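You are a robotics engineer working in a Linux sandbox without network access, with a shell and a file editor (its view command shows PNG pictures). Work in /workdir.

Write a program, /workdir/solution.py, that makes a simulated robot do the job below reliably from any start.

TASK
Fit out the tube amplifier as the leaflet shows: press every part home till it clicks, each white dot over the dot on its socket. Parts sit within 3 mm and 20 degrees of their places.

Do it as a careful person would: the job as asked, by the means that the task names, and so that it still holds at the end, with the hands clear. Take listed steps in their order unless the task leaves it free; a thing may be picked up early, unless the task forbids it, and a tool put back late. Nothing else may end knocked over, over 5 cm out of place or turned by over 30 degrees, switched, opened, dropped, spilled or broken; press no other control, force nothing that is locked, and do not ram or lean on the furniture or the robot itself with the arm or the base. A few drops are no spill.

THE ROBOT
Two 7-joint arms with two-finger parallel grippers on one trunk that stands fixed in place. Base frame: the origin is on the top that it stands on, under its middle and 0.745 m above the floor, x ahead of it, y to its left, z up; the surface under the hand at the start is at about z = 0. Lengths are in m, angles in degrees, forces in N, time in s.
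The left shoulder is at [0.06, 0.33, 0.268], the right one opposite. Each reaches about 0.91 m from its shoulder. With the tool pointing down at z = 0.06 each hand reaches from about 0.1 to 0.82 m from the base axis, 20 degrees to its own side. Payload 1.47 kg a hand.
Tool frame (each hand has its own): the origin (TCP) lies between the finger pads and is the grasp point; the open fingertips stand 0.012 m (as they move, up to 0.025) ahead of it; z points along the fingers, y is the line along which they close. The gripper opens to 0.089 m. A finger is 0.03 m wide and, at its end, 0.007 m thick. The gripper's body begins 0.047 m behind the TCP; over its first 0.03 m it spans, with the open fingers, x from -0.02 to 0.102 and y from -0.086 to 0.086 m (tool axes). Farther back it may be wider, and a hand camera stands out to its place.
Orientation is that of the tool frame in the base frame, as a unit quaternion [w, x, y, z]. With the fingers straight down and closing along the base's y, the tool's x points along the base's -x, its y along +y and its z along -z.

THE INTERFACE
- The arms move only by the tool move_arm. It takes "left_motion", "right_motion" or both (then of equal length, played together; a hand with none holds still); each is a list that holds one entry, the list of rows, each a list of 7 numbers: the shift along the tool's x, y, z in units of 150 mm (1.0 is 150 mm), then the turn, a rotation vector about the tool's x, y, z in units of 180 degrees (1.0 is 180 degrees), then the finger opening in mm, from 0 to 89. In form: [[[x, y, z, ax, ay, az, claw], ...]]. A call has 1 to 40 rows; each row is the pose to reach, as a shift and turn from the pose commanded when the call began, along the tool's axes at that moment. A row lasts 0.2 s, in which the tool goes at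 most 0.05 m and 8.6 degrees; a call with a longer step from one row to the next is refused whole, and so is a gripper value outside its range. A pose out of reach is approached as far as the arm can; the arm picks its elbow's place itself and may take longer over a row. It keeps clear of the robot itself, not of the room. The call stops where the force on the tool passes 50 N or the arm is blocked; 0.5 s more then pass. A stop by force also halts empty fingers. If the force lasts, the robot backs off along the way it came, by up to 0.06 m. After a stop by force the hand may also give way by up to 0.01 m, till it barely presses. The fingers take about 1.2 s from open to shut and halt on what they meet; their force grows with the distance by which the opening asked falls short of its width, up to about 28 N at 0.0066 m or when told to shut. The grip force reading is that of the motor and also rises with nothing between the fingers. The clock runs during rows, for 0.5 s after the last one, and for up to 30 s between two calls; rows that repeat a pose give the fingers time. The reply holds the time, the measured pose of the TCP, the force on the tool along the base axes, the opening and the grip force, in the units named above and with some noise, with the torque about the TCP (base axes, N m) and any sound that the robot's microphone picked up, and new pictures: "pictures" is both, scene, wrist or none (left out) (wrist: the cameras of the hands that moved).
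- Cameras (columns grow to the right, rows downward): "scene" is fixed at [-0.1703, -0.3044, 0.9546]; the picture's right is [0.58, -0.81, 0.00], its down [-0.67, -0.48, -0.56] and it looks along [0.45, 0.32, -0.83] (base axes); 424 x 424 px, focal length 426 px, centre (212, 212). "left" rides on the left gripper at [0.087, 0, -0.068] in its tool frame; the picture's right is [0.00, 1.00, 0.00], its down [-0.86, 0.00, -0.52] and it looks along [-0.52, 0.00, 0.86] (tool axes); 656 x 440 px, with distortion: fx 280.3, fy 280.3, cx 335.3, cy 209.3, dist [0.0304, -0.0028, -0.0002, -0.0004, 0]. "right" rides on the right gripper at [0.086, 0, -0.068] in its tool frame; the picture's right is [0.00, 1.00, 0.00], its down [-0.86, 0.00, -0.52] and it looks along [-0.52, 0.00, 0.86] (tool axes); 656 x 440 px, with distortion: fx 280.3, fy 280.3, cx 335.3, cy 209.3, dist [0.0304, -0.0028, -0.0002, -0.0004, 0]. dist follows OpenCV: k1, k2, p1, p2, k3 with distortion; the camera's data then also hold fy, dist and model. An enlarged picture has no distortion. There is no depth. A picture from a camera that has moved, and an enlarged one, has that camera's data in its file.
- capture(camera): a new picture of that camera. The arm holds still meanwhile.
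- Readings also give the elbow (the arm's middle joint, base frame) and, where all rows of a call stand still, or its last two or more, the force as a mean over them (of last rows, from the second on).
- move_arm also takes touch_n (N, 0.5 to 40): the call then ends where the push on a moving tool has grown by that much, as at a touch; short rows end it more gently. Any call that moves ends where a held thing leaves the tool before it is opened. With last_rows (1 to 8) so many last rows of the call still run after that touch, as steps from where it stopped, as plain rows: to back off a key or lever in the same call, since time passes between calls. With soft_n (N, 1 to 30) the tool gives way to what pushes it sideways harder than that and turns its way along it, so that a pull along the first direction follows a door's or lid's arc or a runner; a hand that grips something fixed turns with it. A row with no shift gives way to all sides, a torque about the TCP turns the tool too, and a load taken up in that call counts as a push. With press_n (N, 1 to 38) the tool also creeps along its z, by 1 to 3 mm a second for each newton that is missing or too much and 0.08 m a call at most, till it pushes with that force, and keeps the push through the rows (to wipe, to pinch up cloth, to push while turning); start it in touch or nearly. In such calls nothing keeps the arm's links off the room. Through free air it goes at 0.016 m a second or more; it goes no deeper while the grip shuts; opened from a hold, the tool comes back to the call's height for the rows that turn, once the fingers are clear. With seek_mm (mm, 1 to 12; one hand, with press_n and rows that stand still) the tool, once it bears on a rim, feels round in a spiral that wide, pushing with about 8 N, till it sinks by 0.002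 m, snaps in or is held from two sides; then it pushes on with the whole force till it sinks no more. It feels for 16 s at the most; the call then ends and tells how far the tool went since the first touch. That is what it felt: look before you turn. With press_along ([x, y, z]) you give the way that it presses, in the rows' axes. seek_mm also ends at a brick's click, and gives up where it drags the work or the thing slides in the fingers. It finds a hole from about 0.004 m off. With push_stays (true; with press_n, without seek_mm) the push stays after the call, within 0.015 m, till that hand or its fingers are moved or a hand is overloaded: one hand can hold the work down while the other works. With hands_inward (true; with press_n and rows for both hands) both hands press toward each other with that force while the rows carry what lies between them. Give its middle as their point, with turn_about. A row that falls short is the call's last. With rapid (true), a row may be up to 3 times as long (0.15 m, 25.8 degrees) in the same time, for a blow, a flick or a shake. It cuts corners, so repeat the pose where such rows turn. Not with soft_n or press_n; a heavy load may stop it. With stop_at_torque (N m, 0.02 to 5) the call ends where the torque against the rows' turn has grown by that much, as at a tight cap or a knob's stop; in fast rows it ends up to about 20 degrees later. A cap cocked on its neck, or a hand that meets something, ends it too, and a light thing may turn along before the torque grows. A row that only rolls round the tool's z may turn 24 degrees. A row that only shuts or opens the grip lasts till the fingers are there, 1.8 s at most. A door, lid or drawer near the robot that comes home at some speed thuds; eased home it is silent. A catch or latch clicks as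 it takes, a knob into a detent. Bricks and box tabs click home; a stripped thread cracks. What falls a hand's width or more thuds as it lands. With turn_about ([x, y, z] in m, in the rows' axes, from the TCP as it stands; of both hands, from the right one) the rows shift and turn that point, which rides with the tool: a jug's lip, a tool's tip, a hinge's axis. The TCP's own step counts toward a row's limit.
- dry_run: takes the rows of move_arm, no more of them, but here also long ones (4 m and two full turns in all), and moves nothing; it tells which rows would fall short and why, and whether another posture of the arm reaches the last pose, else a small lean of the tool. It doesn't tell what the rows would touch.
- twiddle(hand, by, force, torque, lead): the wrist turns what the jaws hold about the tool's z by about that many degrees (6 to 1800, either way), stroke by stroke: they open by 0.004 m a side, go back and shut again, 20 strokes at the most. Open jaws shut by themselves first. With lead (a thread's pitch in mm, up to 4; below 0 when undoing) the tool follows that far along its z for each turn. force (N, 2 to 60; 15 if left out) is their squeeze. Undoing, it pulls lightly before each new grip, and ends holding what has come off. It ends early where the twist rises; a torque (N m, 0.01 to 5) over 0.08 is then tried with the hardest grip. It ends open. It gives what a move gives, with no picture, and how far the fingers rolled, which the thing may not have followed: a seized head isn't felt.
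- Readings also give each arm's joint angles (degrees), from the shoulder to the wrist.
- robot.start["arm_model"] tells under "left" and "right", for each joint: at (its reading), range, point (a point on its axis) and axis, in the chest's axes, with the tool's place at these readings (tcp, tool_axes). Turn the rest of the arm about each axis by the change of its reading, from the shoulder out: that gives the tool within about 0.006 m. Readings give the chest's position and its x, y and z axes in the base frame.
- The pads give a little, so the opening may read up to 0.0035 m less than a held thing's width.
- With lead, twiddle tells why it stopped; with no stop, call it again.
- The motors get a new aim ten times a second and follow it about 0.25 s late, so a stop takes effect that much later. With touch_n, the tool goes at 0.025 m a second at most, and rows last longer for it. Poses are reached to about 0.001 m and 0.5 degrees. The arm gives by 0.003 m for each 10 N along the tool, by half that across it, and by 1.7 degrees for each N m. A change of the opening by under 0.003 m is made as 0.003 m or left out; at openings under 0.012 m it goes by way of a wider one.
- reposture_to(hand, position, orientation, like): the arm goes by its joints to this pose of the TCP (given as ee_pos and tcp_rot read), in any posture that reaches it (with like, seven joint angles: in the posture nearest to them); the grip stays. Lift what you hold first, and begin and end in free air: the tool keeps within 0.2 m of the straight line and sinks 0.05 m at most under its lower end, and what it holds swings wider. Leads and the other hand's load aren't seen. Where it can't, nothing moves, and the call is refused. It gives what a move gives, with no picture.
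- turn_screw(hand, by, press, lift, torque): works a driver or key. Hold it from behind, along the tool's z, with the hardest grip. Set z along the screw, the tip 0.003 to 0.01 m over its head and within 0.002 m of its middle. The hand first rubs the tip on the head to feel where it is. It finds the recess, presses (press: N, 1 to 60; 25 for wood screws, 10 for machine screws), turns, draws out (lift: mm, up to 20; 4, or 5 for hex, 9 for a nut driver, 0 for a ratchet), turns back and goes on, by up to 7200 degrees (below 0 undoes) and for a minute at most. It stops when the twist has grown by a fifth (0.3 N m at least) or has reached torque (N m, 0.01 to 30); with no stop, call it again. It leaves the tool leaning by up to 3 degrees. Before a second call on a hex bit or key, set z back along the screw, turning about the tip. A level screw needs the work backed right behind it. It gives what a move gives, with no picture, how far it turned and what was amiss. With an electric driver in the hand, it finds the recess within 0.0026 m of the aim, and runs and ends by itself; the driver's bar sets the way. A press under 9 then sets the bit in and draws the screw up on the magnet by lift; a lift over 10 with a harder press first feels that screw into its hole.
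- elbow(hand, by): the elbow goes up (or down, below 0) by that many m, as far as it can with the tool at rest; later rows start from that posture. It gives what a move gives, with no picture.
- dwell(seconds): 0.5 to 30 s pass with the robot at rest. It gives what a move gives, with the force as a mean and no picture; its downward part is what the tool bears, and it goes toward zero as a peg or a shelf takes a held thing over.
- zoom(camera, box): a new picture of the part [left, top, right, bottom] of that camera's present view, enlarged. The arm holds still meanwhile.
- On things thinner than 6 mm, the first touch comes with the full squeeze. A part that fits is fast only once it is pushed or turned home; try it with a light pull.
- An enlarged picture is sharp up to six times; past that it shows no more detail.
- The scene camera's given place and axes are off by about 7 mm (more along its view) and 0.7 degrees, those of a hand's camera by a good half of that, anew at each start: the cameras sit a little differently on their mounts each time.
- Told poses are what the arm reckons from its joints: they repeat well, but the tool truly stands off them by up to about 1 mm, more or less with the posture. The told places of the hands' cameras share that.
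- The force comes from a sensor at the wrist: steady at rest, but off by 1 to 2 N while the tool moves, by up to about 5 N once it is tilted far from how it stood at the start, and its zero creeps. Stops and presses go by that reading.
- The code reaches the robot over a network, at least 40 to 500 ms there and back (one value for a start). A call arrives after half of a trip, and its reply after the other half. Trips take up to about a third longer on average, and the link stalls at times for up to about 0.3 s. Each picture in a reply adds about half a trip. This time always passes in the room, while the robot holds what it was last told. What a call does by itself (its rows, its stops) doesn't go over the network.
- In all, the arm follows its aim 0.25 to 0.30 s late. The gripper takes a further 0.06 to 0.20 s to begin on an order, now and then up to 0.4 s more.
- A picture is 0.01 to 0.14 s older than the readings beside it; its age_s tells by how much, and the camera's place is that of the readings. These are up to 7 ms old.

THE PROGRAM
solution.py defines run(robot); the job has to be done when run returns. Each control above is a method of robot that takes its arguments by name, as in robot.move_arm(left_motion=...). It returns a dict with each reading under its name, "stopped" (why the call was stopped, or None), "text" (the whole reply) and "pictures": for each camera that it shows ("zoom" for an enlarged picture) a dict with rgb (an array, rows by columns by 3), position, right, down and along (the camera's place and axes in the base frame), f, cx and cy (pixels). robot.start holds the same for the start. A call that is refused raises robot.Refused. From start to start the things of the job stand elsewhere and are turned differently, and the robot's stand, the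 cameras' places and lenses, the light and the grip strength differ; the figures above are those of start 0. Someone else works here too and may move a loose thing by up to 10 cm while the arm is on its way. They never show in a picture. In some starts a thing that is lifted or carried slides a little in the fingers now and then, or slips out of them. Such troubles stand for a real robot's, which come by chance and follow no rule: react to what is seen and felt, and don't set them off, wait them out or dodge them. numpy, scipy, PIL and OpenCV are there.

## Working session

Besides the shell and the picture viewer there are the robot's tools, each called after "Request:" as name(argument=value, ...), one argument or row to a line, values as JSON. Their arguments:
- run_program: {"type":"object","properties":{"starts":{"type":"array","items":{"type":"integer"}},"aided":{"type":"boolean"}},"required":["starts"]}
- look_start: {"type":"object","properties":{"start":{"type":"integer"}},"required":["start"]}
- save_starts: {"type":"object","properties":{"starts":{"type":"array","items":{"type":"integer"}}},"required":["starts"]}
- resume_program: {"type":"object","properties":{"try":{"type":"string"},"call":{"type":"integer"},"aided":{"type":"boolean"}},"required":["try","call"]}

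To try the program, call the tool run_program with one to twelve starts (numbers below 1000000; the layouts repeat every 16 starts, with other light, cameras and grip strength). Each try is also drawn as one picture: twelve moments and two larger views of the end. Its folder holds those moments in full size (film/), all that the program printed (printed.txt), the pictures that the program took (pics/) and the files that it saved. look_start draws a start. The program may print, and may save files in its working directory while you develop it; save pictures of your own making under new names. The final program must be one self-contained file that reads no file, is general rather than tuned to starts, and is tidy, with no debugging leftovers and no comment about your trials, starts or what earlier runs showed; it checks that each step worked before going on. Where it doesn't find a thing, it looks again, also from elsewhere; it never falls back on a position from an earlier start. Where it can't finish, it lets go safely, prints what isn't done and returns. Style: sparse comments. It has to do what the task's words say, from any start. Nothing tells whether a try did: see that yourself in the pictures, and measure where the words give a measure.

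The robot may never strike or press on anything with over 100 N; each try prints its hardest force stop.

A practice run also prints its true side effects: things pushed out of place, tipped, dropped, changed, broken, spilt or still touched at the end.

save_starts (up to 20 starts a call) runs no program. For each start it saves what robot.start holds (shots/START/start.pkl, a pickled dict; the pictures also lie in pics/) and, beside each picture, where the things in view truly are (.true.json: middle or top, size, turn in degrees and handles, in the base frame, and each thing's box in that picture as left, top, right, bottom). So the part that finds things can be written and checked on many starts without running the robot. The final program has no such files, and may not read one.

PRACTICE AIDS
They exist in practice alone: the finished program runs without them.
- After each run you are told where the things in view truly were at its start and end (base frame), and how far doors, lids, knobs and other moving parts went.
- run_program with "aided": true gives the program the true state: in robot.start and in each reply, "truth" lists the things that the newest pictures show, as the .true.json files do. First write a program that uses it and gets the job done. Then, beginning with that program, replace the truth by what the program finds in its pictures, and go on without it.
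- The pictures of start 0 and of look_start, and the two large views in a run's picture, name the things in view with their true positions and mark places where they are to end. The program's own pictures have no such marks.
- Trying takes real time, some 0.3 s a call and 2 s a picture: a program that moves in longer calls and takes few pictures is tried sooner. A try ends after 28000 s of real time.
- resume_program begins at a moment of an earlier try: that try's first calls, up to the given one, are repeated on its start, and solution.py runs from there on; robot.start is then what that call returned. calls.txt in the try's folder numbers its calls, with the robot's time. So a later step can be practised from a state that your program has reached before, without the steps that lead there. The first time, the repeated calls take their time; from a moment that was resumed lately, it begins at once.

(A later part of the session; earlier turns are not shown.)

```bash
cd /workdir && cut -c1-200 src/d_sight.py | sed -n '191,400p'; cat src/e_grips.py src/f_bench.py
```

```text
        total = total + np.sum(score * area * view.inside(pixels), 0)
    return total / len(views)


def part_from(spots, weights):
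    """The kind and lie of part that best explains the spots."""
    views = [spots[i].view for i in np.argsort(-weights)[:5]]
    middle = meeting([spot.view.pose.p for spot in spots], [spot.view.rays(spot.middle) for spot in spots])
    kind = KINDS[int(np.argmax(weights @ [spot.odds for spot in spots]))]
    rise = np.linspace(-1, 1, 500)
    axes = np.array([np.sqrt(1 - z * z) * level(137.508 * i) + z * Z for i, z in enumerate(rise)])
    axis = axes[likeness(kind, middle + 0 * axes, axes, views).argmax()]
    middles = middle + np.outer(np.linspace(-0.3, 0.3, 13) * kind.length, axis)
    middle = middles[likeness(kind, middles, axis + 0 * middles, views).argmax()]
    return Thing([kind], along(middle - axis * kind.length / 2, axis))


def sense(part, views):
    """How much better the part explains the pictures than it would the other way round."""
    this, other = likeness(part.kind, np.array([part.middle] * 2), np.outer([1, -1], part.pose.axis), views)
    return (this - other) * len(views)


def edges(thing, view, reach):
    """Outline points, their picture normals, how far off the labels change there, and how many points find no edge."""
    found, missed = [], 0
    steps = np.arange(-reach, reach + 0.5)
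    for shape in thing.shapes:
        corners = view.pose.local(thing.pose.apply(shape.corners))
        if shape.label in (ROOM, COIL) or corners[:, 2].min() < 0.02:
            continue
        pixels = view.centre + view.f * corners[:, :2] / corners[:, 2:]
        if np.any(pixels.max(0) < 0) or np.any(pixels.min(0) > view.size):
            continue
        points, normals = outline(shape.meshes, thing.pose, view)
        points = thing.pose.apply(points)
        odds = odds_at(view, view.project(points)[:, None] + steps[:, None] * normals[:, None])
        own, ground = odds[..., shape.label], odds[..., :FINGER if thing.kind else min(shape.label, COIL)].sum(-1)
        lead, plain = own - ground, own + ground > 0.6
        crossing = (lead[:, :-1] > 0) & (lead[:, 1:] <= 0) & plain[:, :-1] & plain[:, 1:]
        offs = np.where(crossing, steps[:-1] + lead[:, :-1] / np.maximum(-np.diff(lead), 1e-6), np.inf)
        off = offs[np.arange(len(offs)), np.abs(offs).argmin(1)]
        missed += np.sum(plain.all(1) & (np.abs(off) > 2.5))
        found.append(np.c_[points, normals, off][np.isfinite(off)])
    found = np.vstack(found + [np.zeros((0, 6))])
    return found[:, :3], found[:, 3:5], found[:, 5], missed


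def fit(things, views, reaches=(8, 5, 3, 3), slack=None):
    """Move the things till their outlines lie on the labels' edges.

    With slack (shift, turn) each hand's camera may also move on its mount; those moves are returned."""
    hands = sorted({view.hand for view in views}) if slack else []
    trims, loose = {hand: Pose() for hand in hands}, np.repeat(slack or (0, 0), 3)
    starts = np.cumsum([0] + [thing.freedom().shape[1] for thing in things] + [6] * len(hands))
    moved = np.zeros(starts[-1])
    for reach in reaches:
        H, g = np.eye(len(moved)), -moved
        for k, thing in enumerate(things):
            thing.matched = thing.seen = 0
            for view in views:
                points, normals, off, missed = edges(thing, view, reach)
                thing.matched += np.sum(np.abs(off) <= 2.5)
                thing.seen += np.sum(np.abs(off) <= 2.5) + missed
                c = view.pose.local(points)
                slope = view.f / c[:, 2:] * np.c_[normals, -np.sum(normals * c[:, :2], 1) / c[:, 2]]
                pull = slope @ view.pose.R.T
                J = np.c_[pull, np.cross(points - thing.middle, pull)] @ thing.freedom()
                at = np.arange(starts[k], starts[k + 1])
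                if slack:
                    J = np.c_[J, -np.c_[slope, np.cross(c, slope)] * loose]
                    at = np.r_[at, starts[len(things) + hands.index(view.hand)] + np.arange(6)]
                weight = (0.5 if thing.kind else 0.2) / (1 + (off / (0.4 * reach)) ** 2)
                H[np.ix_(at, at)] += J.T @ (weight[:, None] * J)
                g[at] += J.T @ (weight * off)
        step = np.linalg.solve(H, g)
        moved += step
        steps = np.split(step, starts[1:-1])
        for thing, mine in zip(things, steps):
            thing.nudge(thing.freedom() @ mine)
        for hand, mine in zip(hands, steps[len(things):]):
            change = Pose(mine[:3] * loose[:3], rodrigues(mine[3:] * loose[3:]))
            trims[hand] = trims[hand] @ change
            for view in views:
                view.pose = view.pose @ change if view.hand == hand else view.pose
    return trims


def locate(shapes, views, yaws, taken=()):
    """The pose at which a plan of the shapes best matches the labels, laid out on the table."""
    cell = 0.005
    grid = np.stack(np.meshgrid(np.arange(0, 0.8, cell), np.arange(-0.75, 0.85, cell), [0.0]), -1)[:, :, 0]
    free = np.ones(grid.shape[:2], bool)
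    for thing in taken:
        free &= thing.shapes[0].distance(thing.pose.local(grid + Z * 0.005)) > 0
    labels = sorted({shape.label for shape in shapes} - {ROOM})
    maps = []
    for label in labels:
        height = np.median([shape.corners[:, 2].max() for shape in shapes if shape.label == label])
        total, count = np.zeros((2,) + grid.shape[:2], np.float32)
        for view in views:
            pixels = view.project(grid + Z * height)
            seen = view.inside(pixels) & free
            odds = odds_at(view, pixels[seen])
            total[seen] += odds[:, label]
            count[seen] += odds[:, :FINGER].sum(1)
        maps.append(total / (count + 0.3))
    best = -np.inf, None
    for yaw in yaws:
        R, plan = turn(Z, yaw), np.zeros((97, 97), np.uint8)
        for shape in shapes:
            hull = cv2.convexHull((((np.vstack(shape.meshes) @ R.T)[:, :2] / cell + 48) * 16).astype(np.int32))
            cv2.fillConvexPoly(plan, hull, shape.label, shift=4)
        around = cv2.dilate(plan, np.ones((9, 9), np.uint8)) > 0
        score = sum(cv2.filter2D(odds, -1, np.float32((plan == label) - 0.5 * (around & (plan != label))),
                                 borderType=cv2.BORDER_CONSTANT) for label, odds in zip(labels, maps))
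        _, most, _, (column, row) = cv2.minMaxLoc(score)
        if most > best[0]:
            best = most, Pose(grid[row, column], R)
    return best[1]


def best_of(things, views):
    fit(things, views, (14, 8, 5))
    return max(things, key=lambda thing: thing.merit)


def refind(held, views):
    """The part as it now sits in the fingers: much as it was taken, unless it has plainly swung or slid."""
    slides = [np.array([x, 0, z]) for x, z in itertools.product(np.arange(-0.024, 0.025, 0.004), repeat=2)]
    swung = [Pose(R=turn(Y, degrees)) @ held.pose for degrees in range(-60, 61, 6)]
    poses = [pose.shifted(slide) for pose in swung for slide in slides]
    feet, axes = np.array([(pose.p, pose.axis) for pose in poses]).swapaxes(0, 1)
    best = likeness(held.kind, feet + axes * held.kind.length / 2, axes, views).argmax()
    stayed, slid = replace(held, pinched=True), replace(held, pose=poses[best], pinched=False)
    fit([slid], views, (10, 8))
    slid.pinched = True
    for guess in stayed, slid:
        fit([guess], [copy.copy(view) for view in views], (8, 5, 3, 3), slack=(0.0006, 0.0015))
    return slid if slid.merit > 1.4 * stayed.merit + 10 else stayed


def find_fixtures(views):
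    """The chassis, the two boards and the leaflet."""
    found = [Thing(CHASSIS, locate(CHASSIS, views, range(0, 360, 5)))]
    for _ in range(2):
        plank = locate([PLANK], views, range(0, 90, 5), found)
        found.append(best_of([Thing(board, plank.rolled(90 * quarter))
                              for board in (TUBE_BOARD, SMALL_BOARD) for quarter in range(4)], views))
    foot = locate(LEAFLET_FOOT, views, range(-130, -49, 4))
    found.append(best_of([Thing(LEAFLET, foot @ Pose(X * shift)) for shift in np.arange(-0.2, 0.21, 0.025)], views))
    return found


def find_dot(part, views):
    """The turn about the part's axis at which its white dot lies, and how clearly it shows.

    Glare keeps its place in the picture while the part rolls, so the dot has to show in every picture that faces it."""
    kind, bearings = part.kind, np.arange(0, 360, 3)
    outward = np.array([level(bearing) for bearing in bearings])
    heights = kind.dot + np.arange(-0.008, 0.0081, 0.001)
    surface = part.pose.apply(np.array([kind.radius_at(kind.dot) * outward + Z * s for s in heights]))
    marks = []
    for view in views:
        toward = view.pose.p - surface[8]
        facing = np.sum(outward @ part.pose.R.T * toward, 1) / np.linalg.norm(toward, axis=1)
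        white = sample(view.rgb, view.project(surface)).min(-1).astype(np.float32)
        white = cv2.blur(np.hstack([white] * 3), (7, 3))[:, len(bearings):-len(bearings)]
        around = np.maximum(np.roll(white, 8, 1), np.roll(white, -8, 1))
        marks.append(np.where(facing > 0.35, (white - around)[5:12].max(0), np.nan))
    score = np.nan_to_num(np.fmin.reduce(marks))
    weights = np.clip(score - 0.5 * score.max(), 0, None) * (np.abs(wrap(bearings - bearings[score.argmax()])) < 20)
    rival = score[np.abs(wrap(bearings - bearings[score.argmax()])) > 25].max()
    return heading(weights @ outward), score.max() - max(rival, 0)


def settle(part, views):
    """Turn the part end for end if that suits the pictures better, and fit it finely."""
    if sense(part, views) < 0:
        part.pose = along(part.ends[1], -part.pose.axis)
    fit([part], views, (5, 3, 3))


# ---------------------------------------------------------------- grips

CROWN, WAIST, SHIFT = "crown", "waist", "shift"


@functools.lru_cache(None)
def skin(millimetres):
    """Points all over the gripper at that opening, closest on the fingertips."""
    points = []
    for piece in gripper(min(millimetres / 1000, OPEN)):
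        corners, spacing = piece.reshape(2, 2, 2, 3), 0.005 if piece[:, 2].max() > 0 else 0.011
        counts = [2 + int(np.linalg.norm(np.diff(corners, axis=k), axis=-1).max() / spacing) for k in range(3)]
        grid = np.einsum("ia,jb,kc,abcd->ijkd", *[np.linspace([1, 0], [0, 1], n) for n in counts], corners)
        outer = np.ones(counts, bool)
        outer[1:-1, 1:-1, 1:-1] = False
        points.append(grid[outer])
    return np.vstack(points)


def body(opening, held=None):
    """Points on the gripper and on what it holds, in the tool frame."""
    points = skin(round(1000 * opening))
    return points if held is None else np.vstack([points, held.pose.apply(held.kind.surface)])


def gripper_at(tool, opening):
    return Thing([Hull(piece) for piece in gripper(opening)], tool)


class Clutter:
    """Things to keep clear of, with the table under them."""

    def __init__(self, things, table=0.0):
        self.table = table
        self.shapes = [(thing.pose, shape) for thing in things for shape in thing.shapes]
        corners = [pose.apply(shape.corners) for pose, shape in self.shapes]
        self.low, self.high = (np.reshape([end(c, 0) for c in corners], (-1, 3)) for end in (np.min, np.max))

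    def distances(self, points, enough):
        least = np.minimum(points[:, 2] - self.table, enough)
        low, high = self.low - enough, self.high + enough
        for i in np.nonzero(np.all((low < points.max(0)) & (high > points.min(0)), 1))[0]:
            near = np.nonzero(np.all((points > low[i]) & (points < high[i]), 1))[0]
            pose, shape = self.shapes[i]
            least[near] = np.minimum(least[near], shape.distance(pose.local(points[near])))
        return least

    def clearance(self, points, poses, enough=0.01):
        least = enough
        for pose in poses:
            least = min(least, self.distances(pose.apply(points), enough).min())
            if least < 0:
                break
        return least


def tightness(clearance, wanted=0.004):
    return np.inf if clearance < 0.0008 else 4 * max(0.0, 1 - clearance / wanted) ** 2


def cheapest(options, surcharge, limit=np.inf):
    """Of (cost, option) pairs, the one that is cheapest with its surcharge, which is only reckoned where it matters."""
    best, choice = limit, None
    for rank, (cost, option) in enumerate(sorted(options, key=lambda pair: pair[0])):
        if cost >= best or (choice and rank > 1000):
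            break
        total = cost + surcharge(option)
        if total < best:
            best, choice = total, option
    return best, choice


@dataclass
class Grip:
    """A tool pose in the part's frame. CROWN serves to press it home, WAIST to hand it over, SHIFT to lay it elsewhere."""
    cost: float
    use: str
    tool: Pose
    width: float
    opening: float

    def approach(self, part):
        tool = part @ self.tool
        return [tool.advanced(-back) for back in (0.003, 0.01, 0.02, 0.035, 0.06)]


def with_openings(cost, use, tool, width):
    return [Grip(cost + extra, use, tool, width, width + play)
            for play, extra in ((0.016, 0), (0.01, 0.3), (0.006, 1.2)) if width + play <= OPEN]


def crown_grips(kind, yaws):
    for (short, cost), yaw in itertools.product(((0, 0), (0.003, 0.7)), yaws):
        tip = kind.reach + short
        width = 2 * kind.radius_at(np.linspace(tip, tip + 0.036, 19)).max()
        yield from with_openings(cost, CROWN, Pose(Z * (tip + fingertip(width)), pointing_down(yaw)), width)


def ranked(choices):
    return {choice: 0.2 * rank for rank, choice in enumerate(choices)}


def side_grips(kind, use, waists, pitches, rolls):
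    """Grips across the part, from its +x side. Pitches lean the hand toward its top, rolls round it; all carry costs."""
    heights = np.arange(0.0005, kind.length, 0.001)
    radii = kind.radius_at(heights)
    bites = {0.009: 0, 0.006: 0.05, 0.004: 0.25, 0.0028: 0.7, 0.001: 0.9, -0.001: 1.1}
    for waist, pitch, bite in itertools.product(waists, pitches, bites):
        cos, sin = level(pitch)[:2]
        across, deep = cos * (heights - waist), bite + sin * (heights - waist)
        padded = (np.abs(across) < 0.015) & (deep > 0.002)
        width = 2 * radii[padded].max(initial=0)
        hold = np.sum(np.minimum(deep / 0.005, 1)[padded & (radii > width / 2 - 0.0015)])
        if hold < 3:
            continue
        cost = waists[waist] + pitches[pitch] + bites[bite] + 6 / hold + 2 * (width < 1.5 * kind.radius)
        for roll, flip in itertools.product(rolls, (1, -1)):
            R = frame(-cos * level(roll) - sin * Z, flip * (sin * level(roll) - cos * Z))
            tool = Pose(Z * waist, R).advanced(bite - fingertip(width))
            yield from with_openings(cost + rolls[roll] + 0.6 * (use == WAIST and flip < 0), use, tool, width)


def end_grips(kind):
    """Grips from end to end, for a part with no room at its sides."""
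    for roll, aside, bite, flip in itertools.product((0, 15, -15, 30, -30), (0, 0.005, -0.005, 0.009, -0.009),
                                                     (0.008, 0.005), (1, -1)):
        R = frame(-level(roll), flip * level(roll + 90))
        tool = Pose(Z * kind.length / 2 + aside * R[:, 0], R).advanced(bite - fingertip(kind.length))
        yield from with_openings(3 + 0.02 * abs(roll) + 60 * abs(aside) + 0.004 / bite, SHIFT, tool, kind.length)


@functools.lru_cache(None)
def grips_for(kind):
    """All ways to take up a part whose +x side faces up, with the corners of the fingertips and each approach."""
    def leans(cost, *angles):
        return {sign * lean: cost * lean for lean in angles for sign in (1, -1)}

    grips = list(crown_grips(kind, range(0, 360, 15)))
    if not kind.waists:
        pitches = {pitch: 3 + np.clip(30 - pitch, 0, 30) / 10 for pitch in (-45, -25, 0, 12, 22, 30, 40, 60, 75, 90)}
        rolls = leans(0.001, 0, 12, 25, 45, 68, 90, 112, 135, 158, 180)
        grips += side_grips(kind, SHIFT, dict.fromkeys((0.004, 0.008, 0.012), 0), pitches, rolls)
    else:
        grips += side_grips(kind, WAIST, ranked(kind.waists), leans(0.015, 0, 12, 25), leans(0.02, 0, 7, 15, 25, 38))
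        waists = {waist: 3 + 15 * abs(waist - kind.length / 2) for waist in np.linspace(-0.006, kind.length + 0.002, 8)}
        grips += side_grips(kind, SHIFT, waists, leans(0.015, 0, 20, 40), leans(0.02, 0, 10, 22))
        grips += end_grips(kind)
    corners = np.array(list(itertools.product(np.linspace(-0.015, 0.015, 4), (-0.007, -1e-6, 1e-6, 0.007))))
    tips = np.array([g.tool.apply(np.c_[corners + np.sign(corners) * [0, g.opening / 2], [fingertip(g.width)] * 16])
                     for g in grips])
    return grips, tips, np.array([grip.tool.axis for grip in grips])


def grips_beside(kind, use, giver, width):
    """Grips that stay clear of the hand that holds the part; giver is that hand's pose in the part's frame."""
    other = Clutter([gripper_at(giver, width), gripper_at(giver, width + 0.016)], table=-1)
    for quarter in range(4):
        yaw = heading(giver.R[:, 1]) + 90 * quarter
        grips = crown_grips(kind, [yaw]) if use == CROWN else side_grips(kind, WAIST, ranked(kind.waists), {0: 0}, {yaw: 0})
        cost, grip = cheapest([(g.cost, g) for g in grips],
                              lambda g: tightness(other.clearance(body(g.opening), g.approach(Pose())), 0.007))
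        if grip:
            yield cost + 0.5 * (quarter % 2), grip


def best_grip(part, others, reach, limit):
    """The grip with the best hold that has room, can be handed on and is in reach. Turns the part's x upward."""
    part.pose = part.pose.rolled(heading(part.pose.R[2]))
    grips, tips, ways = grips_for(part.kind)
    clutter, handovers = Clutter(others), {}
    ways = ways @ part.pose.R.T
    steep = np.nonzero(ways[:, 2] < -0.68)[0]
    tips, ways = part.pose.apply(tips[steep]), ways[steep]
    under, beside = (clutter.distances((tips - back * ways[:, None]).reshape(-1, 3), 0.005).reshape(-1, 16).min(1)
                     for back in (0, 0.003))
    options = [(grips[i].cost + tightness(room) / 2 + 0.7 * (1 + way[2]) + 0.2 * (gap < 0.002), grips[i])
               for i, gap, room, way in zip(steep, under, beside, ways) if gap > 0.0002]

    def surcharge(grip):
        cost = reach(grip)
        if cost < np.inf:
            cost += tightness(clutter.clearance(body(grip.opening), grip.approach(part.pose), 0.005)) / 2
        if cost < np.inf and grip.use == WAIST:
            key = tuple(np.round([grip.tool.p[2], *grip.tool.R[2]], 3))
            if key not in handovers:
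                handovers[key] = min([c for c, _ in grips_beside(part.kind, CROWN, grip.tool, grip.width)] + [np.inf])
            cost += handovers[key]
        return cost

    return cheapest(options, surcharge, limit)


# ---------------------------------------------------------------- the bench

@dataclass(eq=False)
class Seat:
    kind: Kind
    at: tuple
    filled: bool = False
    clicked: bool = False
    tries: int = 0


class Bench:
    """What is known of the table and the things on it."""

    def __init__(self, hands):
        self.stand = [Thing(PEDESTAL, Pose(hand.base)) for hand in hands] + [Thing(MAST, Pose())]
        self.fixtures, self.loose = [], []
        order = ((RECTIFIER, OCTAL[:1]), (POWER, OCTAL[1:5]), (CAPACITOR, OCTAL[5:]), (SMALL, NOVAL), (SHIELD, NOVAL),
                 (KNOB, SHAFTS), (JEWEL, LAMP))
        self.seats = [Seat(kind, at) for kind, places in order for at in places]

    @property
    def chassis(self):
        return self.fixtures[0]

    def home(self, seat):
        """The pose of a part that is pressed home; its x, the side of the dot, faces the front."""
        return self.chassis.pose @ Pose(np.array([*seat.at, seat.kind.home]), frame(Z, -Y))

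    def fitted(self):
        return [Thing([seat.kind], self.home(seat)) for seat in self.seats if seat.filled]

    def things(self):
        return self.stand + self.fixtures + self.fitted() + self.loose

    def vacant(self, kind):
        """The empty seats for that kind; a shield's only once its tube is in."""
        waiting = [seat.at for seat in self.seats if kind is SHIELD and seat.kind is SMALL and not seat.filled]
        return [seat for seat in self.seats if seat.kind is kind and not seat.filled and seat.at not in waiting]

    def parts_in(self, views):
        """The loose parts that the pictures bear out."""
        fitted, parts = self.fitted(), []
        found = [part for part in find_parts(views)
                 if not any(other.distance(part.middle) < 0.004 for other in fitted)]
        fit(found, views, (10, 8, 5))
        for part in found:
            settle(part, views)
            self.rest(part)
        for part in sorted(found, key=lambda part: -part.matched * part.support):
            if (part.support > 0.5 and part.matched > 25 and -0.006 < self.gap_under(part) < 0.015
                    and all(other.distance(part.middle) > 0.003 for other in parts + fitted)):
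                parts.append(part)
        return parts

    def gap_under(self, part):
        """How far the part seems to be above what could bear it. The pins of a standing tube go into a rack."""
        points = part.pose.apply(part.kind.surface)
        ground = np.zeros(len(points))
        for thing in self.fixtures[:3] + self.fitted():
            for shape in thing.shapes:
                heights = thing.pose.apply(shape.corners)[:, 2]
                over = shape.distance(thing.pose.local(points * [1, 1, 0] + Z * heights.mean())) < -0.0025
                ground[over] = np.maximum(ground[over], heights.max() - part.kind.pins * (shape.label == RACK and part.tilt < 1))
        return (points[:, 2] - ground).min()

    def rest(self, part):
        """A part that seems about upright, or about to touch down, is so, for it could not rest otherwise."""
        if part.tilt < (10 if part.kind.waists else 20):
            part.nudge(np.r_[0, 0, 0, swing(part.pose.axis, Z)])
        gap = self.gap_under(part)
        if -0.009 < gap < 0.007:
            part.pose = part.pose.shifted(-Z * gap)

    def update(self, views, spot):
        """Take in close pictures of a spot: parts that came, went or moved."""
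        fresh = self.parts_in(views)
        for old in list(self.loose):
            twin = next((part for part in fresh if old.distance(part.middle) < 0.003), None)
            near = np.linalg.norm((old.middle - spot)[:2])
            if twin and near > 0.15 and twin.kind is old.kind:
                fresh.remove(twin)
            elif twin or near < 0.01 or likeness(old.kind, old.middle[None], old.pose.axis[None], views)[0] < -0.3:
                self.loose.remove(old)
        self.loose += fresh

    def floors(self):
        """A test for footprints: the height of the table or board under one that is level and bare, else None."""
        clutter = Clutter(self.things(), table=-1)
        corners = np.vstack([thing.pose.apply(thing.shapes[0].corners) for thing in self.fixtures])
        surely_table = ConvexHull(corners[corners[:, 2] < 0.02, :2]).equations

        def floor(points):
            for height in (2 * PLANK.half[2], 0.0):
                above, below = (clutter.distances(points * [1, 1, 0] + Z * (height + d), 0.01) for d in (0.009, -0.002))
                borne = below.max() < 0 if height else np.max(points[:, :2] @ surely_table[:, :2].T + surely_table[:, 2]) < 0
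                if borne and above.min() > 0.008:
                    return height
            return None

        return floor
```

```bash
cd /workdir && sed -n '1,270p' src/g_job.py
```

```text
# ---------------------------------------------------------------- the job

class Job:
    def __init__(self, robot):
        self.robot = robot
        self.hands = [Hand(robot, name) for name in ("left", "right")]
        self.bench = Bench(self.hands)
        self.random = np.random.default_rng(0)
        self.misses, self.snags, self.sweeps = [], 0, 0
        self.stale, self.wary = True, False

    def other(self, hand):
        return self.hands[hand.side > 0]

    def obstacles(self, hand, without=None):
        other = self.other(hand)
        carried = [Thing(other.held.shapes, other.tool @ other.held.pose)] if other.held else []
        return [t for t in self.bench.things() if t is not without] + [gripper_at(other.tool, other.width)] + carried

    # ---- getting about

    def travel(self, hand, goal, opening=None):
        """Up, across and down to the goal, by the lowest way that is clear."""
        chain, clutter = hand.chain, Clutter(self.obstacles(hand))
        points, final = body(max(hand.width, opening or 0), hand.held), chain.solve(goal)
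        hand.balked.append(goal)
        detours = None, (0.32, 0, 0.5), (0.42, 0, 0.5), (0.3, 0.4, 1), (0.3, 0.4, 0)
        for detour, height in itertools.product(detours, (0.18, 0.23, 0.29)):
            up, over = (pose.shifted(Z * max(0, height - pose.apply(points)[:, 2].min())) for pose in (hand.aim, goal))
            postures = [chain.follow(q, [pose]) for q, pose in ((hand.q, up), (final, over))]
            if chain.strain(postures[1]) == np.inf or postures[0] is None:
                continue
            stops = [over]
            if detour:
                x, homeward, share = detour
                halfway = postures[0] + share * (postures[1] - postures[0])
                y = (1 - homeward) * (up.p + over.p)[1] / 2 + homeward * hand.base[1]
                stops.insert(0, Pose(np.array([x, y, max(up.p[2], over.p[2])]), chain.forward(halfway)[0].R))
                postures.insert(1, chain.converge(halfway, stops[0]))
                if chain.strain(postures[1]) == np.inf:
                    continue
            way = [chain.forward(q)[0] for a, b in zip(postures, postures[1:]) for q in np.linspace(a, b, 20)]
            room = clutter.clearance(points, [up, over], 0.03)
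            if (clutter.clearance(points, way, 0.03) < room - 0.3 * abs(room) - 0.001
                    or clutter.clearance(body(opening or hand.width, hand.held), between(over, goal, 0.015)) < 0):
                continue
            if up.gap(hand.aim)[0] > 0.003:
                hand.go(up)
            if all(hand.swing_to(stop, posture) for stop, posture in zip(stops, postures[1:])):
                if opening not in (None, hand.asked):
                    hand.jaws(opening)
                if over.gap(goal)[0] > 0:
                    hand.go(goal)
                hand.balked.pop()
                return
        raise Setback(f"the {hand.name} hand has no clear way to its goal")

    def park(self, hand, work=None):
        """Put the hand aside. Its shoulder bulges to one side, which is turned away from work close to it."""
        way, out = 40, 0.37
        if work is not None and np.linalg.norm((work - hand.base)[:2]) < 0.24:
            toward = heading(work - hand.base) * hand.side
            way, out = min(toward + 38, 40) if toward > -50 else toward + 182, 0.43
        spot = hand.base + out * level(way * hand.side) + Z * 0.34
        if np.linalg.norm(hand.tool.p - spot) > 0.02:
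            if np.linalg.norm((self.other(hand).tool.p - hand.base)[:2]) < 0.26 and hand.tool.p[2] > 0.3:
                self.park(self.other(hand))
            yaws = way * hand.side + np.arange(-135, 136, 45)
            self.travel(hand, min((Pose(spot, pointing_down(yaw)) for yaw in yaws), key=hand.effort))

    def back_off(self):
        for hand in self.hands:
            if hand.tool.p[2] < 0.17:
                hand.feel(hand.aim.advanced(-0.03), 15, 0.005)

    # ---- looking

    def sweep(self):
        """Pictures of the whole table, from other places each time."""
        views, height = [], (0.35, 0.31, 0.39)[self.sweeps % 3]
        scatter = 0.035 if self.sweeps else 0.0
        self.sweeps += 1
        for hand in sorted(self.hands, key=lambda hand: hand.tool.p[1] * hand.side):
            self.park(self.other(hand))
            for x, y, side in ((0.30, 0.64, 60), (0.50, 0.58, 20), (0.50, 0.36, 0), (0.44, 0.14, 0), (0.36, -0.04, -45),
                               (0.25, 0.0, -90), (0.25, 0.18, -80), (0.28, 0.38, -30), (0.22, 0.54, 60)):
                eye = np.array([x, y * hand.side, height]) + self.random.uniform(-scatter, scatter, 3) * [1, 1, 0]
                with contextlib.suppress(Setback):
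                    self.travel(hand, hand.camera_at(eye, eye - Z, side * hand.side), None if hand.held else OPEN)
                    views.append(hand.capture())
        return views

    def survey(self):
        """Find everything on the table, and true up the cameras on it. Looks a second time if a part is missing."""
        bench, views = self.bench, []
        for _ in range(2):
            views += self.sweep()
            bench.fixtures = find_fixtures(views)
            self.true_up(bench.fixtures, views, (16, 10, 6, 4))
            bench.loose = bench.parts_in(views)
            self.true_up(bench.fixtures + bench.loose, views, (5, 3, 3))
            for part in bench.loose:
                bench.rest(part)
            present = [part.kind for part in bench.loose + [hand.held for hand in self.hands if hand.held]]
            wanted = [seat.kind for seat in bench.seats if not seat.filled]
            if all(present.count(kind) >= wanted.count(kind) for kind in KINDS):
                break
        self.stale, self.wary = False, False

    def true_up(self, things, views, reaches):
        trims = fit(things, views, reaches, slack=(0.006, 0.012))
        for hand in self.hands:
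            hand.trim = hand.trim @ trims.get(hand.name, Pose())

    def look(self, hand, part, bearing=None):
        """A picture of the part from the handiest side that is free; given a bearing, from well aside of that."""
        clutter, target, options = Clutter(self.obstacles(hand, part)), part.middle, []
        for way, side, aside in itertools.product(range(0, 360, 30), (0, 45, -45, 90, -90), (0.09, 0.14)):
            eye = target * [1, 1, 0] + aside * level(way) + Z * max(0.255, target[2] + 0.21)
            cost = abs(side) / 150 + abs(abs(part.pose.axis @ level(way)) - 0.7) / 2 + 10 * (aside - 0.09)
            apart = 100 if bearing is None else abs(wrap(way - bearing))
            if apart > 50:
                options.append((cost + abs(apart - 100) / 40, (way, eye, hand.camera_at(eye, target, way + side))))

        def surcharge(option):
            _, eye, pose = option
            sights = np.linspace([target, *part.ends], eye, 30)[2:15]
            hidden = np.mean(clutter.distances(sights.reshape(-1, 3), 0.005).reshape(-1, 3).min(0) < 0.002)
            cost = 2 * hidden + tightness(clutter.clearance(body(OPEN), [pose], 0.04) - 0.015, 0.025)
            return cost + hand.effort(pose, pose.shifted(Z * 0.04)) if cost < np.inf else cost

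        choice = cheapest(options, surcharge)[1]
        if not choice:
            raise Setback(f"the {hand.name} hand cannot look at the {part.kind.name}")
        self.travel(hand, choice[2], OPEN)
        return hand.capture(), choice[0]

    def recheck(self, fixtures, views):
        """Follow small shifts of the fixtures. A big one calls for a survey, unless there has just been one."""
        for thing in fixtures:
            seen = replace(thing)
            fit([seen], views, (9, 5, 3, 3))
            if seen.support > 0.5:
                thing.pose = seen.pose
            elif seen.support < 0.35 and seen.seen > 150 and self.wary:
                raise Moved("the chassis or a board is not where it was")

    # ---- taking up and laying down

    def seat_stretch(self, hand, seat):
        return hand.stretch(self.bench.home(seat).apply(Z * seat.kind.reach))

    def serving(self, hand, kind):
        return min([self.seat_stretch(hand, seat) for seat in self.bench.vacant(kind)], default=0)

    def choose_grip(self, hand, part, limit=20):
        """The best grip for that hand and its cost, given which hand would then press the part home."""
        serving = {CROWN: self.serving(hand, part.kind), WAIST: self.serving(self.other(hand), part.kind)}
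        serving[SHIFT], efforts = min(serving.values()), {}

        def reach(grip):
            tool = part.pose @ grip.tool
            key = tuple(np.round(np.r_[tool.p / 0.02, 7 * tool.R.ravel()]))
            if key not in efforts:
                efforts[key] = hand.effort(tool.advanced(-0.06), tool, tool.shifted(Z * 0.2))
            return efforts[key] + serving[grip.use] + 3 * tool.kinship([miss for _, miss in self.misses], 0.008, 12)

        return best_grip(part, [thing for thing in self.bench.things() if thing is not part], reach, limit)

    def fetch(self, kind):
        """Take up the handiest loose part of that kind, with the hand that suits both the part and its seat."""
        bench, best, choice, self.snags = self.bench, 25, None, 0
        pairs = [(hand, part) for hand in self.hands for part in bench.loose if part.kind is kind]
        for hand, part in sorted(pairs, key=lambda pair: pair[0].stretch(pair[1].middle)):
            cost = sum((1 + (who is hand) / 2) * (np.linalg.norm(tool.p - part.middle) < 0.07) for who, tool in self.misses)
            cost -= 3 * (bench.chassis.distance(part.middle - Z * 0.03) < 0 and part.middle[2] > 0.045)
            cost += self.choose_grip(hand, part, best - cost)[0]
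            if cost < best:
                best, choice = cost, (hand, part)
        if not choice:
            raise Moved(f"no loose {kind.name} is in sight")
        hand, part = choice
        self.misses.append((hand, Pose(part.middle)))
        self.park(self.other(hand), part.middle)
        first, bearing = self.look(hand, part)
        views = [first, self.look(hand, part, bearing)[0]]
        self.recheck(bench.fixtures[:3], views)
        bench.update(views, part.middle)
        there = [p for p in bench.loose if p.kind is kind and np.linalg.norm(p.middle - part.middle) < 0.04]
        if not there:
            raise Setback(f"the {kind.name} is not where it was")
        self.take(hand, min(there, key=lambda p: np.linalg.norm(p.middle - part.middle)), views)
        self.misses = [miss for miss in self.misses if np.linalg.norm(miss[1].p - part.middle) > 0.07]

    def take(self, hand, part, views):
        grip = self.choose_grip(hand, part)[1]
        if not grip:
            raise Setback(f"there is no room to grip the {part.kind.name}")
        self.misses.append((hand, part.pose @ grip.tool))
        self.travel(hand, (part.pose @ grip.tool).advanced(-0.055), grip.opening)
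        last, seen = hand.capture(), replace(part)
        fit([seen], [last], (8, 4))
        if seen.support < 0.5 or np.linalg.norm(last.project(seen.middle) - last.project(part.middle)) > 7:
            raise Setback(f"the {part.kind.name} has moved")
        seen = replace(part)
        fit([seen], views + [last], (4, 3))
        part.pose = seen.pose if grip.use != CROWN and part.kind.waists else part.pose.shifted(seen.middle - part.middle)
        self.bench.rest(part)
        goal = part.pose @ grip.tool
        if not hand.feel(goal.advanced(-0.008), 5, 0.005) and hand.feel(goal, 4):
            hand.move(hand.aim.advanced(-0.001))
        if hand.tool.gap(goal)[0] > 0.0045:
            raise Setback(f"the fingers met something beside the {part.kind.name}")
        self.shut(hand, grip, part)
        self.bench.loose.remove(part)
        hand.feel(hand.aim.shifted(Z * 0.022), 15, 0.005)

    def shut(self, hand, grip, part):
        """Shut the fingers on a part; they centre it between them."""
        hand.jaws(0)
        if abs(hand.width + 0.0005 - grip.width) > 0.0045:
            hand.jaws(grip.opening)
            raise Setback(f"the fingers did not close on the {part.kind.name} as they should")
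        held = hand.tool.inverse() @ part.pose
        if abs(held.axis[1]) < 0.5:
            held = Pose(held.p * [1, 0, 1], rodrigues(swing(held.axis, held.axis * [1, 0, 1])) @ held.R)
        hand.held, hand.grip = replace(part, pose=held), replace(grip, width=hand.width)
        hand.sure, self.wary = not part.kind.waists, True

    def set_down(self, hand):
        """Put what the hand holds on a free spot: level if it is long, else as upright as the fingers allow."""
        held, points, floor = hand.held, body(hand.width, hand.held), self.bench.floors()
        wanted = 90 if held.kind.waists and angle(held.pose.axis, -Z) > 40 else 0
        lean = min((turn(Y, a) for a in range(-40, 41)),
                   key=lambda R: abs(angle(DOWN @ R @ held.pose.axis, Z) - wanted) + 0.1 * angle(R[2], Z))
        square = np.array(list(itertools.product(np.linspace(-1, 1, 9), np.linspace(-1, 1, 7), [0])))
        self.park(self.other(hand))
        clutter, options = Clutter(self.obstacles(hand)), []
        ahead = {taker: self.serving(self.other(taker) if wanted else taker, held.kind) for taker in self.hands}
        spots = [np.array([x, y, 0]) for x in np.arange(0.2, 0.54, 0.02) for y in np.arange(-0.56, 0.62, 0.02)]
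        spots = [(np.linalg.norm(spot - hand.aim.p) + 2 * abs(spot[0] - 0.33)
                  + min(ahead[taker] + 12 * max(0, abs(np.linalg.norm(spot - taker.base) - 0.38) - 0.13) for taker in ahead),
                  spot) for spot in spots if floor(spot[None]) is not None]
        for yaw, margin in itertools.product(range(0, 360, 30), (0.02, 0.006)):
            R = pointing_down(yaw) @ lean
            offset = np.r_[(R @ held.middle)[:2], (points @ R[2]).min()]
            half = [held.kind.length / 2 if wanted else held.kind.radius + margin, held.kind.radius + margin, 0]
            patch = (square * half) @ turn(Z, heading(R @ held.pose.axis)).T
            cost = hand.aim.gap(Pose(hand.aim.p, R))[1] / 600 + 0.012 / margin
            options += [(cost + more, (spot, R, offset, patch)) for more, spot in spots]

        def goal_for(spot, R, offset, patch):
            height = floor(spot + patch)
            return None if height is None else Pose(spot + Z * height - offset, R)

        def surcharge(option):
            goal = goal_for(*option)
            if not goal or clutter.clearance(body(hand.width + 0.016), [goal.shifted(Z * 0.008)]) < 0.005:
                return np.inf
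            return hand.effort(goal, goal.shifted(Z * 0.2))

        choice = cheapest(options, surcharge)[1]
        if not choice:
            raise Setback(f"there is no free spot for the {held.kind.name}")
        goal = goal_for(*choice)
        self.travel(hand, goal.shifted(Z * 0.025))
        if not hand.feel(goal.shifted(Z * 0.008), 4, 0.005):
            hand.feel(goal.shifted(-Z * 0.003), 2.5, 0.0015)
```

```bash
cd /workdir && sed -n '271,540p' src/g_job.py
```

```text
        self.bench.loose.append(Thing(held.shapes, hand.tool @ held.pose))
        hand.let_go(0.016, Z * 0.05)

    # ---- between the hands

    def meeting_places(self, hand):
        """Part poses in the air, top toward the other hand and +x toward this one, with their costs."""
        for x, y, turned, tilt in itertools.product((0.32, 0.38), (0.06, 0.0), (0, 20, -20), (45, 35, 55)):
            toward = level(90 * hand.side + turned)
            cos, sin = level(tilt)[:2]
            yield (abs(turned) / 80 + abs(tilt - 45) / 50 + 2 * (x - 0.32) + 2 * (0.06 - y),
                   Pose(np.array([x, y * hand.side, 0.235]), frame(cos * Z - sin * toward, toward)))

    def pass_over(self, giver):
        """The other hand takes the part: by the crown if it is held by the waist, else by the waist."""
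        taker, held, options = self.other(giver), giver.held, []
        giving, clutter = held.pose.inverse(), Clutter(self.bench.things())
        use, lower = (CROWN, giver) if giver.grip.use == WAIST else (WAIST, taker)
        for cost, grip in grips_beside(held.kind, use, giving, giver.width):
            if use == CROWN and held.keyed:
                cost += min(5, self.best_seat(taker, replace(held, pose=grip.tool.inverse()), grip.width)[0])
            bearing = heading(-(giving if use == CROWN else grip.tool).axis)
            options += [(cost + more, (grip, place, place.rolled(-bearing))) for more, place in self.meeting_places(lower)]

        def surcharge(option):
            grip, _, pose = option
            poses = pose @ giving, (pose @ grip.tool).advanced(-0.07), pose @ grip.tool
            return (tightness(clutter.clearance(body(0.05), poses, 0.03) - 0.015, 0.015)
                    + giver.effort(poses[0]) + taker.effort(*poses[1:]))

        choice = cheapest(options, surcharge)[1]
        if not choice:
            return self.set_down(giver)
        grip, place, pose = choice
        goal = pose @ grip.tool
        self.park(taker)
        self.travel(giver, pose @ giving)
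        self.travel(taker, goal.advanced(-0.07), grip.opening)
        self.confirm(giver, [hand.capture().within(giver.tool) for hand in self.hands])
        try:
            if not taker.move(goal.advanced(-0.04)) or taker.feel(goal, 6, 0.005):
                raise Setback(f"the {taker.name} hand touched the {held.kind.name} too soon")
            self.shut(taker, grip, replace(held, pose=pose))
        except Setback:
            taker.move(goal.advanced(-0.07))
            raise
        giver.let_go(0.02, 0.07 * (place.R[:, 0] if use == CROWN else place.axis))
        if use == CROWN:
            self.inspect(taker, place)

    def confirm(self, hand, views):
        """Check that a part still sits in the fingers as it was taken."""
        seen = refind(hand.held, views)
        settle(seen, views)
        if seen.support > 0.5 and np.linalg.norm(seen.ends - hand.held.ends, axis=1).max() > 0.005:
            hand.held = seen
            raise Setback(f"the {seen.kind.name} sits askew in the fingers")

    def inspect(self, hand, place=None):
        """Roll the part before the other camera, to learn just how it sits in the fingers and where its dot is."""
        viewer, held = self.other(hand), hand.held
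        watching = Pose(np.array([0.085, 0, 0.022]), frame(-X, -Z))
        if place is None:
            plain = Pose(Z * (held.kind.reach + 0.02), DOWN)
            options = [(cost, (place, place.rolled(roll) @ plain))
                       for cost, place in self.meeting_places(viewer) for roll in range(0, 360, 90)]
            choice = cheapest(options, lambda option: hand.effort(option[1]) + viewer.effort(option[0] @ watching))[1]
            if not choice:
                raise Setback(f"the {held.kind.name} cannot be shown to the other hand")
            place = choice[0]
            self.park(viewer)
            self.travel(hand, choice[1])
        self.travel(viewer, place @ watching, OPEN)
        wrist, views = np.degrees(hand.q[6]), []
        rolls = np.linspace(-145, 145, 6) if held.kind.dot else np.clip(wrist, -70, 70) + np.array([-80, 0, 80])
        for roll in rolls[::1 if wrist < 0 else -1] + self.random.uniform(-15, 15):
            hand.roll_to(roll)
            views.append(viewer.capture().within(hand.tool))
        self.measure(hand, views)

    def measure(self, hand, views):
        held = refind(hand.held, views)
        if held.support < 0.5:
            raise Setback(f"the {held.kind.name} does not show clearly in the fingers")
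        hand.held = held
        if held.kind.dot:
            bearing, clarity = find_dot(held, views)
            if clarity < 15:
                raise Setback(f"the dot of the {held.kind.name} does not show")
            held.pose, held.keyed = held.pose.rolled(bearing), True
        hand.sure = True

    # ---- pressing home

    def best_seat(self, hand, held, width):
        """The cost, seat and turn at which the hand can best press home a part that it holds like that."""
        bench, clutter = self.bench, Clutter(self.bench.things())
        if angle(held.pose.axis, -Z) > 12:
            return np.inf, None

        def surcharge(option):
            goal = bench.home(option[0]).rolled(option[1]) @ held.pose.inverse()
            way = [goal.shifted(Z * up) for up in (0.001, 0.012, 0.026, 0.044, 0.07)]
            cost = tightness(clutter.clearance(body(width + 0.008), way), 0.006)
            return cost + hand.effort(goal, way[-1], goal.shifted(-Z * 0.015)) if cost < np.inf else cost

        yaws = {yaw: abs(yaw) / 8 for yaw in (0, 4, -4, 8, -8)} if held.kind.dot else dict.fromkeys(range(0, 360, 10), 0)
        seats = {seat: seat.tries + 2 - self.seat_stretch(self.other(hand), seat) / 4 for seat in bench.vacant(held.kind)
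                 if all(part.distance(bench.home(seat).apply(Z * 0.02)) > held.kind.radius for part in bench.loose)}
        return cheapest([(seats[seat] + yaws[yaw], (seat, yaw)) for seat in seats for yaw in yaws], surcharge)

    def press_home(self, hand):
        kind, bench = hand.held.kind, self.bench
        choice = self.best_seat(hand, hand.held, hand.width)[1]
        if not choice:
            return self.pass_over(hand) if kind.waists and self.serving(hand, kind) < 6 else self.set_down(hand)
        seat, yaw = choice
        seat.tries += 1
        from_home = Pose().rolled(yaw) @ hand.held.pose.inverse()
        self.park(self.other(hand), bench.home(seat).p)
        self.travel(hand, (bench.home(seat) @ from_home).shifted(Z * (kind.hover - kind.home)))
        self.recheck([bench.chassis], [hand.capture()])
        goal, grip, hand.sure = bench.home(seat) @ from_home, hand.grip, False
        clicks = hand.clicks
        self.push(hand, seat, goal)
        goal = hand.tool
        clicked = hand.clicks > clicks and (goal @ hand.held.pose).p[2] < kind.home + 0.005
        if not clicked and not self.caught(hand):
            raise Setback(f"the {kind.name} is not in its socket")
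        hand.let_go(0.008, Z * (kind.length - kind.reach + 0.025))
        if not clicked or hand.clicks <= clicks:
            clicked = self.thumb(hand, seat, clicks) or seat.tries < 4 and self.holds(hand, seat, grip, goal)
        seat.filled, seat.clicked = True, clicked

    @staticmethod
    def push(hand, seat, goal):
        """Feel about for the mouth of the socket, and press the part in as hard as the grip allows."""
        kind, clicks = seat.kind, hand.clicks
        lattice = [kind.play * 3 ** 0.5 * (i * level(0) + j * level(60)) for i in range(-3, 4) for j in range(-3, 4)]
        offsets = sorted((goal.R @ way * [1, 1, 0] for way in lattice if np.linalg.norm(way) < 0.003), key=np.linalg.norm)
        clear, deep = goal.shifted(Z * (kind.rim - kind.home + 0.003)), (kind.home + kind.rim) / 2
        if hand.feel(clear, 5, 0.004):
            hand.move(hand.aim.shifted(Z * 0.006))
            raise Setback(f"the {kind.name} meets something over its socket")
        for offset in offsets + offsets[:1]:
            hand.move(clear.shifted(offset))
            entered, touched = False, 0.0
            for push in hand.bear(goal.shifted(offset - Z * 0.004)):
                foot = kind.home + (hand.tool.p - goal.p)[2]
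                touched = touched or foot * (push > 2.5)
                entered |= hand.clicks > clicks or foot < max(deep, touched - 0.0015 * (1 + (kind.probe < 5)))
                if push > (34 if entered else kind.probe + seat.tries - 1) or (hand.clicks > clicks and push > 3):
                    break
            if entered:
                return hand.ease()
            deep = max(deep, foot - 0.0035)
            clear = clear.shifted(Z * max(0, hand.tool.p[2] + 0.002 - clear.p[2]))
            hand.move(clear.shifted(offset))
        raise Setback(f"the {kind.name} does not go into its socket")

    @staticmethod
    def caught(hand):
        """Whether the socket holds the part from both sides."""
        here = hand.aim
        for way in (1, -1):
            met = hand.feel(here.shifted(way * 0.006 * here.R[:, 1]), 3, 0.001)
            hand.move(here)
            if not met:
                return False
        return True

    def thumb(self, hand, seat, clicks):
        """Press on the top of a part that stands in its socket, with the shut fingertips; tells whether it clicked."""
        top = Pose(self.bench.home(seat).apply(Z * (seat.kind.length + fingertip(0))), frame(-Z, hand.aim.R[:, 0]))
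        hand.go(top.shifted(Z * 0.025))
        hand.jaws(0)
        hand.feel(top.shifted(Z * 0.008), 4, 0.004)
        for push in hand.bear(top.shifted(-Z * 0.005)):
            if push > 42 or (hand.clicks > clicks and push > 3):
                break
        over = hand.tool.p[2] - top.p[2]
        hand.ease()
        hand.move(top.shifted(Z * 0.025), stride=0.015)
        if over < -0.005 and hand.clicks <= clicks:
            raise Moved(f"the {seat.kind.name} no longer stands in its socket")
        return hand.clicks > clicks and over < 0.004

    def holds(self, hand, seat, grip, goal):
        """Take hold again of a part that gave no click. If a light pull does not lift it, it is home after all."""
        hand.jaws(grip.width + 0.008)
        hand.feel(goal, 5, 0.004)
        self.shut(hand, grip, Thing([seat.kind], self.bench.home(seat)))
        if not hand.feel(hand.aim.shifted(Z * 0.008), 4, 0.001):
            raise Setback(f"the {seat.kind.name} did not click")
        hand.let_go(0.008, Z * (seat.kind.length - seat.kind.reach + 0.025))
        return True

    # ---- the whole

    def step(self, kind):
        hand = next((hand for hand in self.hands if hand.held), None)
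        if self.stale:
            self.survey()
        elif not hand:
            self.fetch(kind)
        elif hand.grip.use == SHIFT or hand.held.kind is not kind or self.snags > 5:
            self.set_down(hand)
        elif hand.grip.use == WAIST:
            self.pass_over(hand)
        elif hand.sure:
            self.press_home(hand)
        elif kind.waists:
            self.inspect(hand)
        else:
            self.set_down(hand)

    def persist(self, step, finished):
        """Repeat a step till the work is finished, backing off after each setback; tells whether it was."""
        patience, troubled = 45, False
        while not finished() and patience > 0:
            patience -= 6 if self.stale else 1
            try:
                if troubled:
                    self.back_off()
                troubled = False
                step()
            except (Setback, self.robot.Refused) as setback:
                print(f"Setback: {setback}")
                self.snags += 1
                self.stale |= isinstance(setback, Moved)
                troubled = True
        return finished()

    def fit_all(self, kind):
        while vacant := len(self.bench.vacant(kind)):
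            for hand in self.hands:
                hand.balked.clear()
            if not self.persist(lambda: self.step(kind), lambda: len(self.bench.vacant(kind)) < vacant):
                return

    def clear_hands(self):
        self.stale = False
        for hand in self.hands:
            self.persist(lambda: self.set_down(hand), lambda: not hand.held)
        for hand in sorted(self.hands, key=lambda hand: hand.tool.p[2]):
            with contextlib.suppress(Setback):
                self.park(hand)


def run(robot):
    job = Job(robot)
    for kind in KINDS:
        job.fit_all(kind)
    job.clear_hands()
    undone = [seat.kind.name for seat in job.bench.seats if not seat.clicked]
    print("Not pressed home: " + ", ".join(undone) if undone else "Every part is pressed home.")
```

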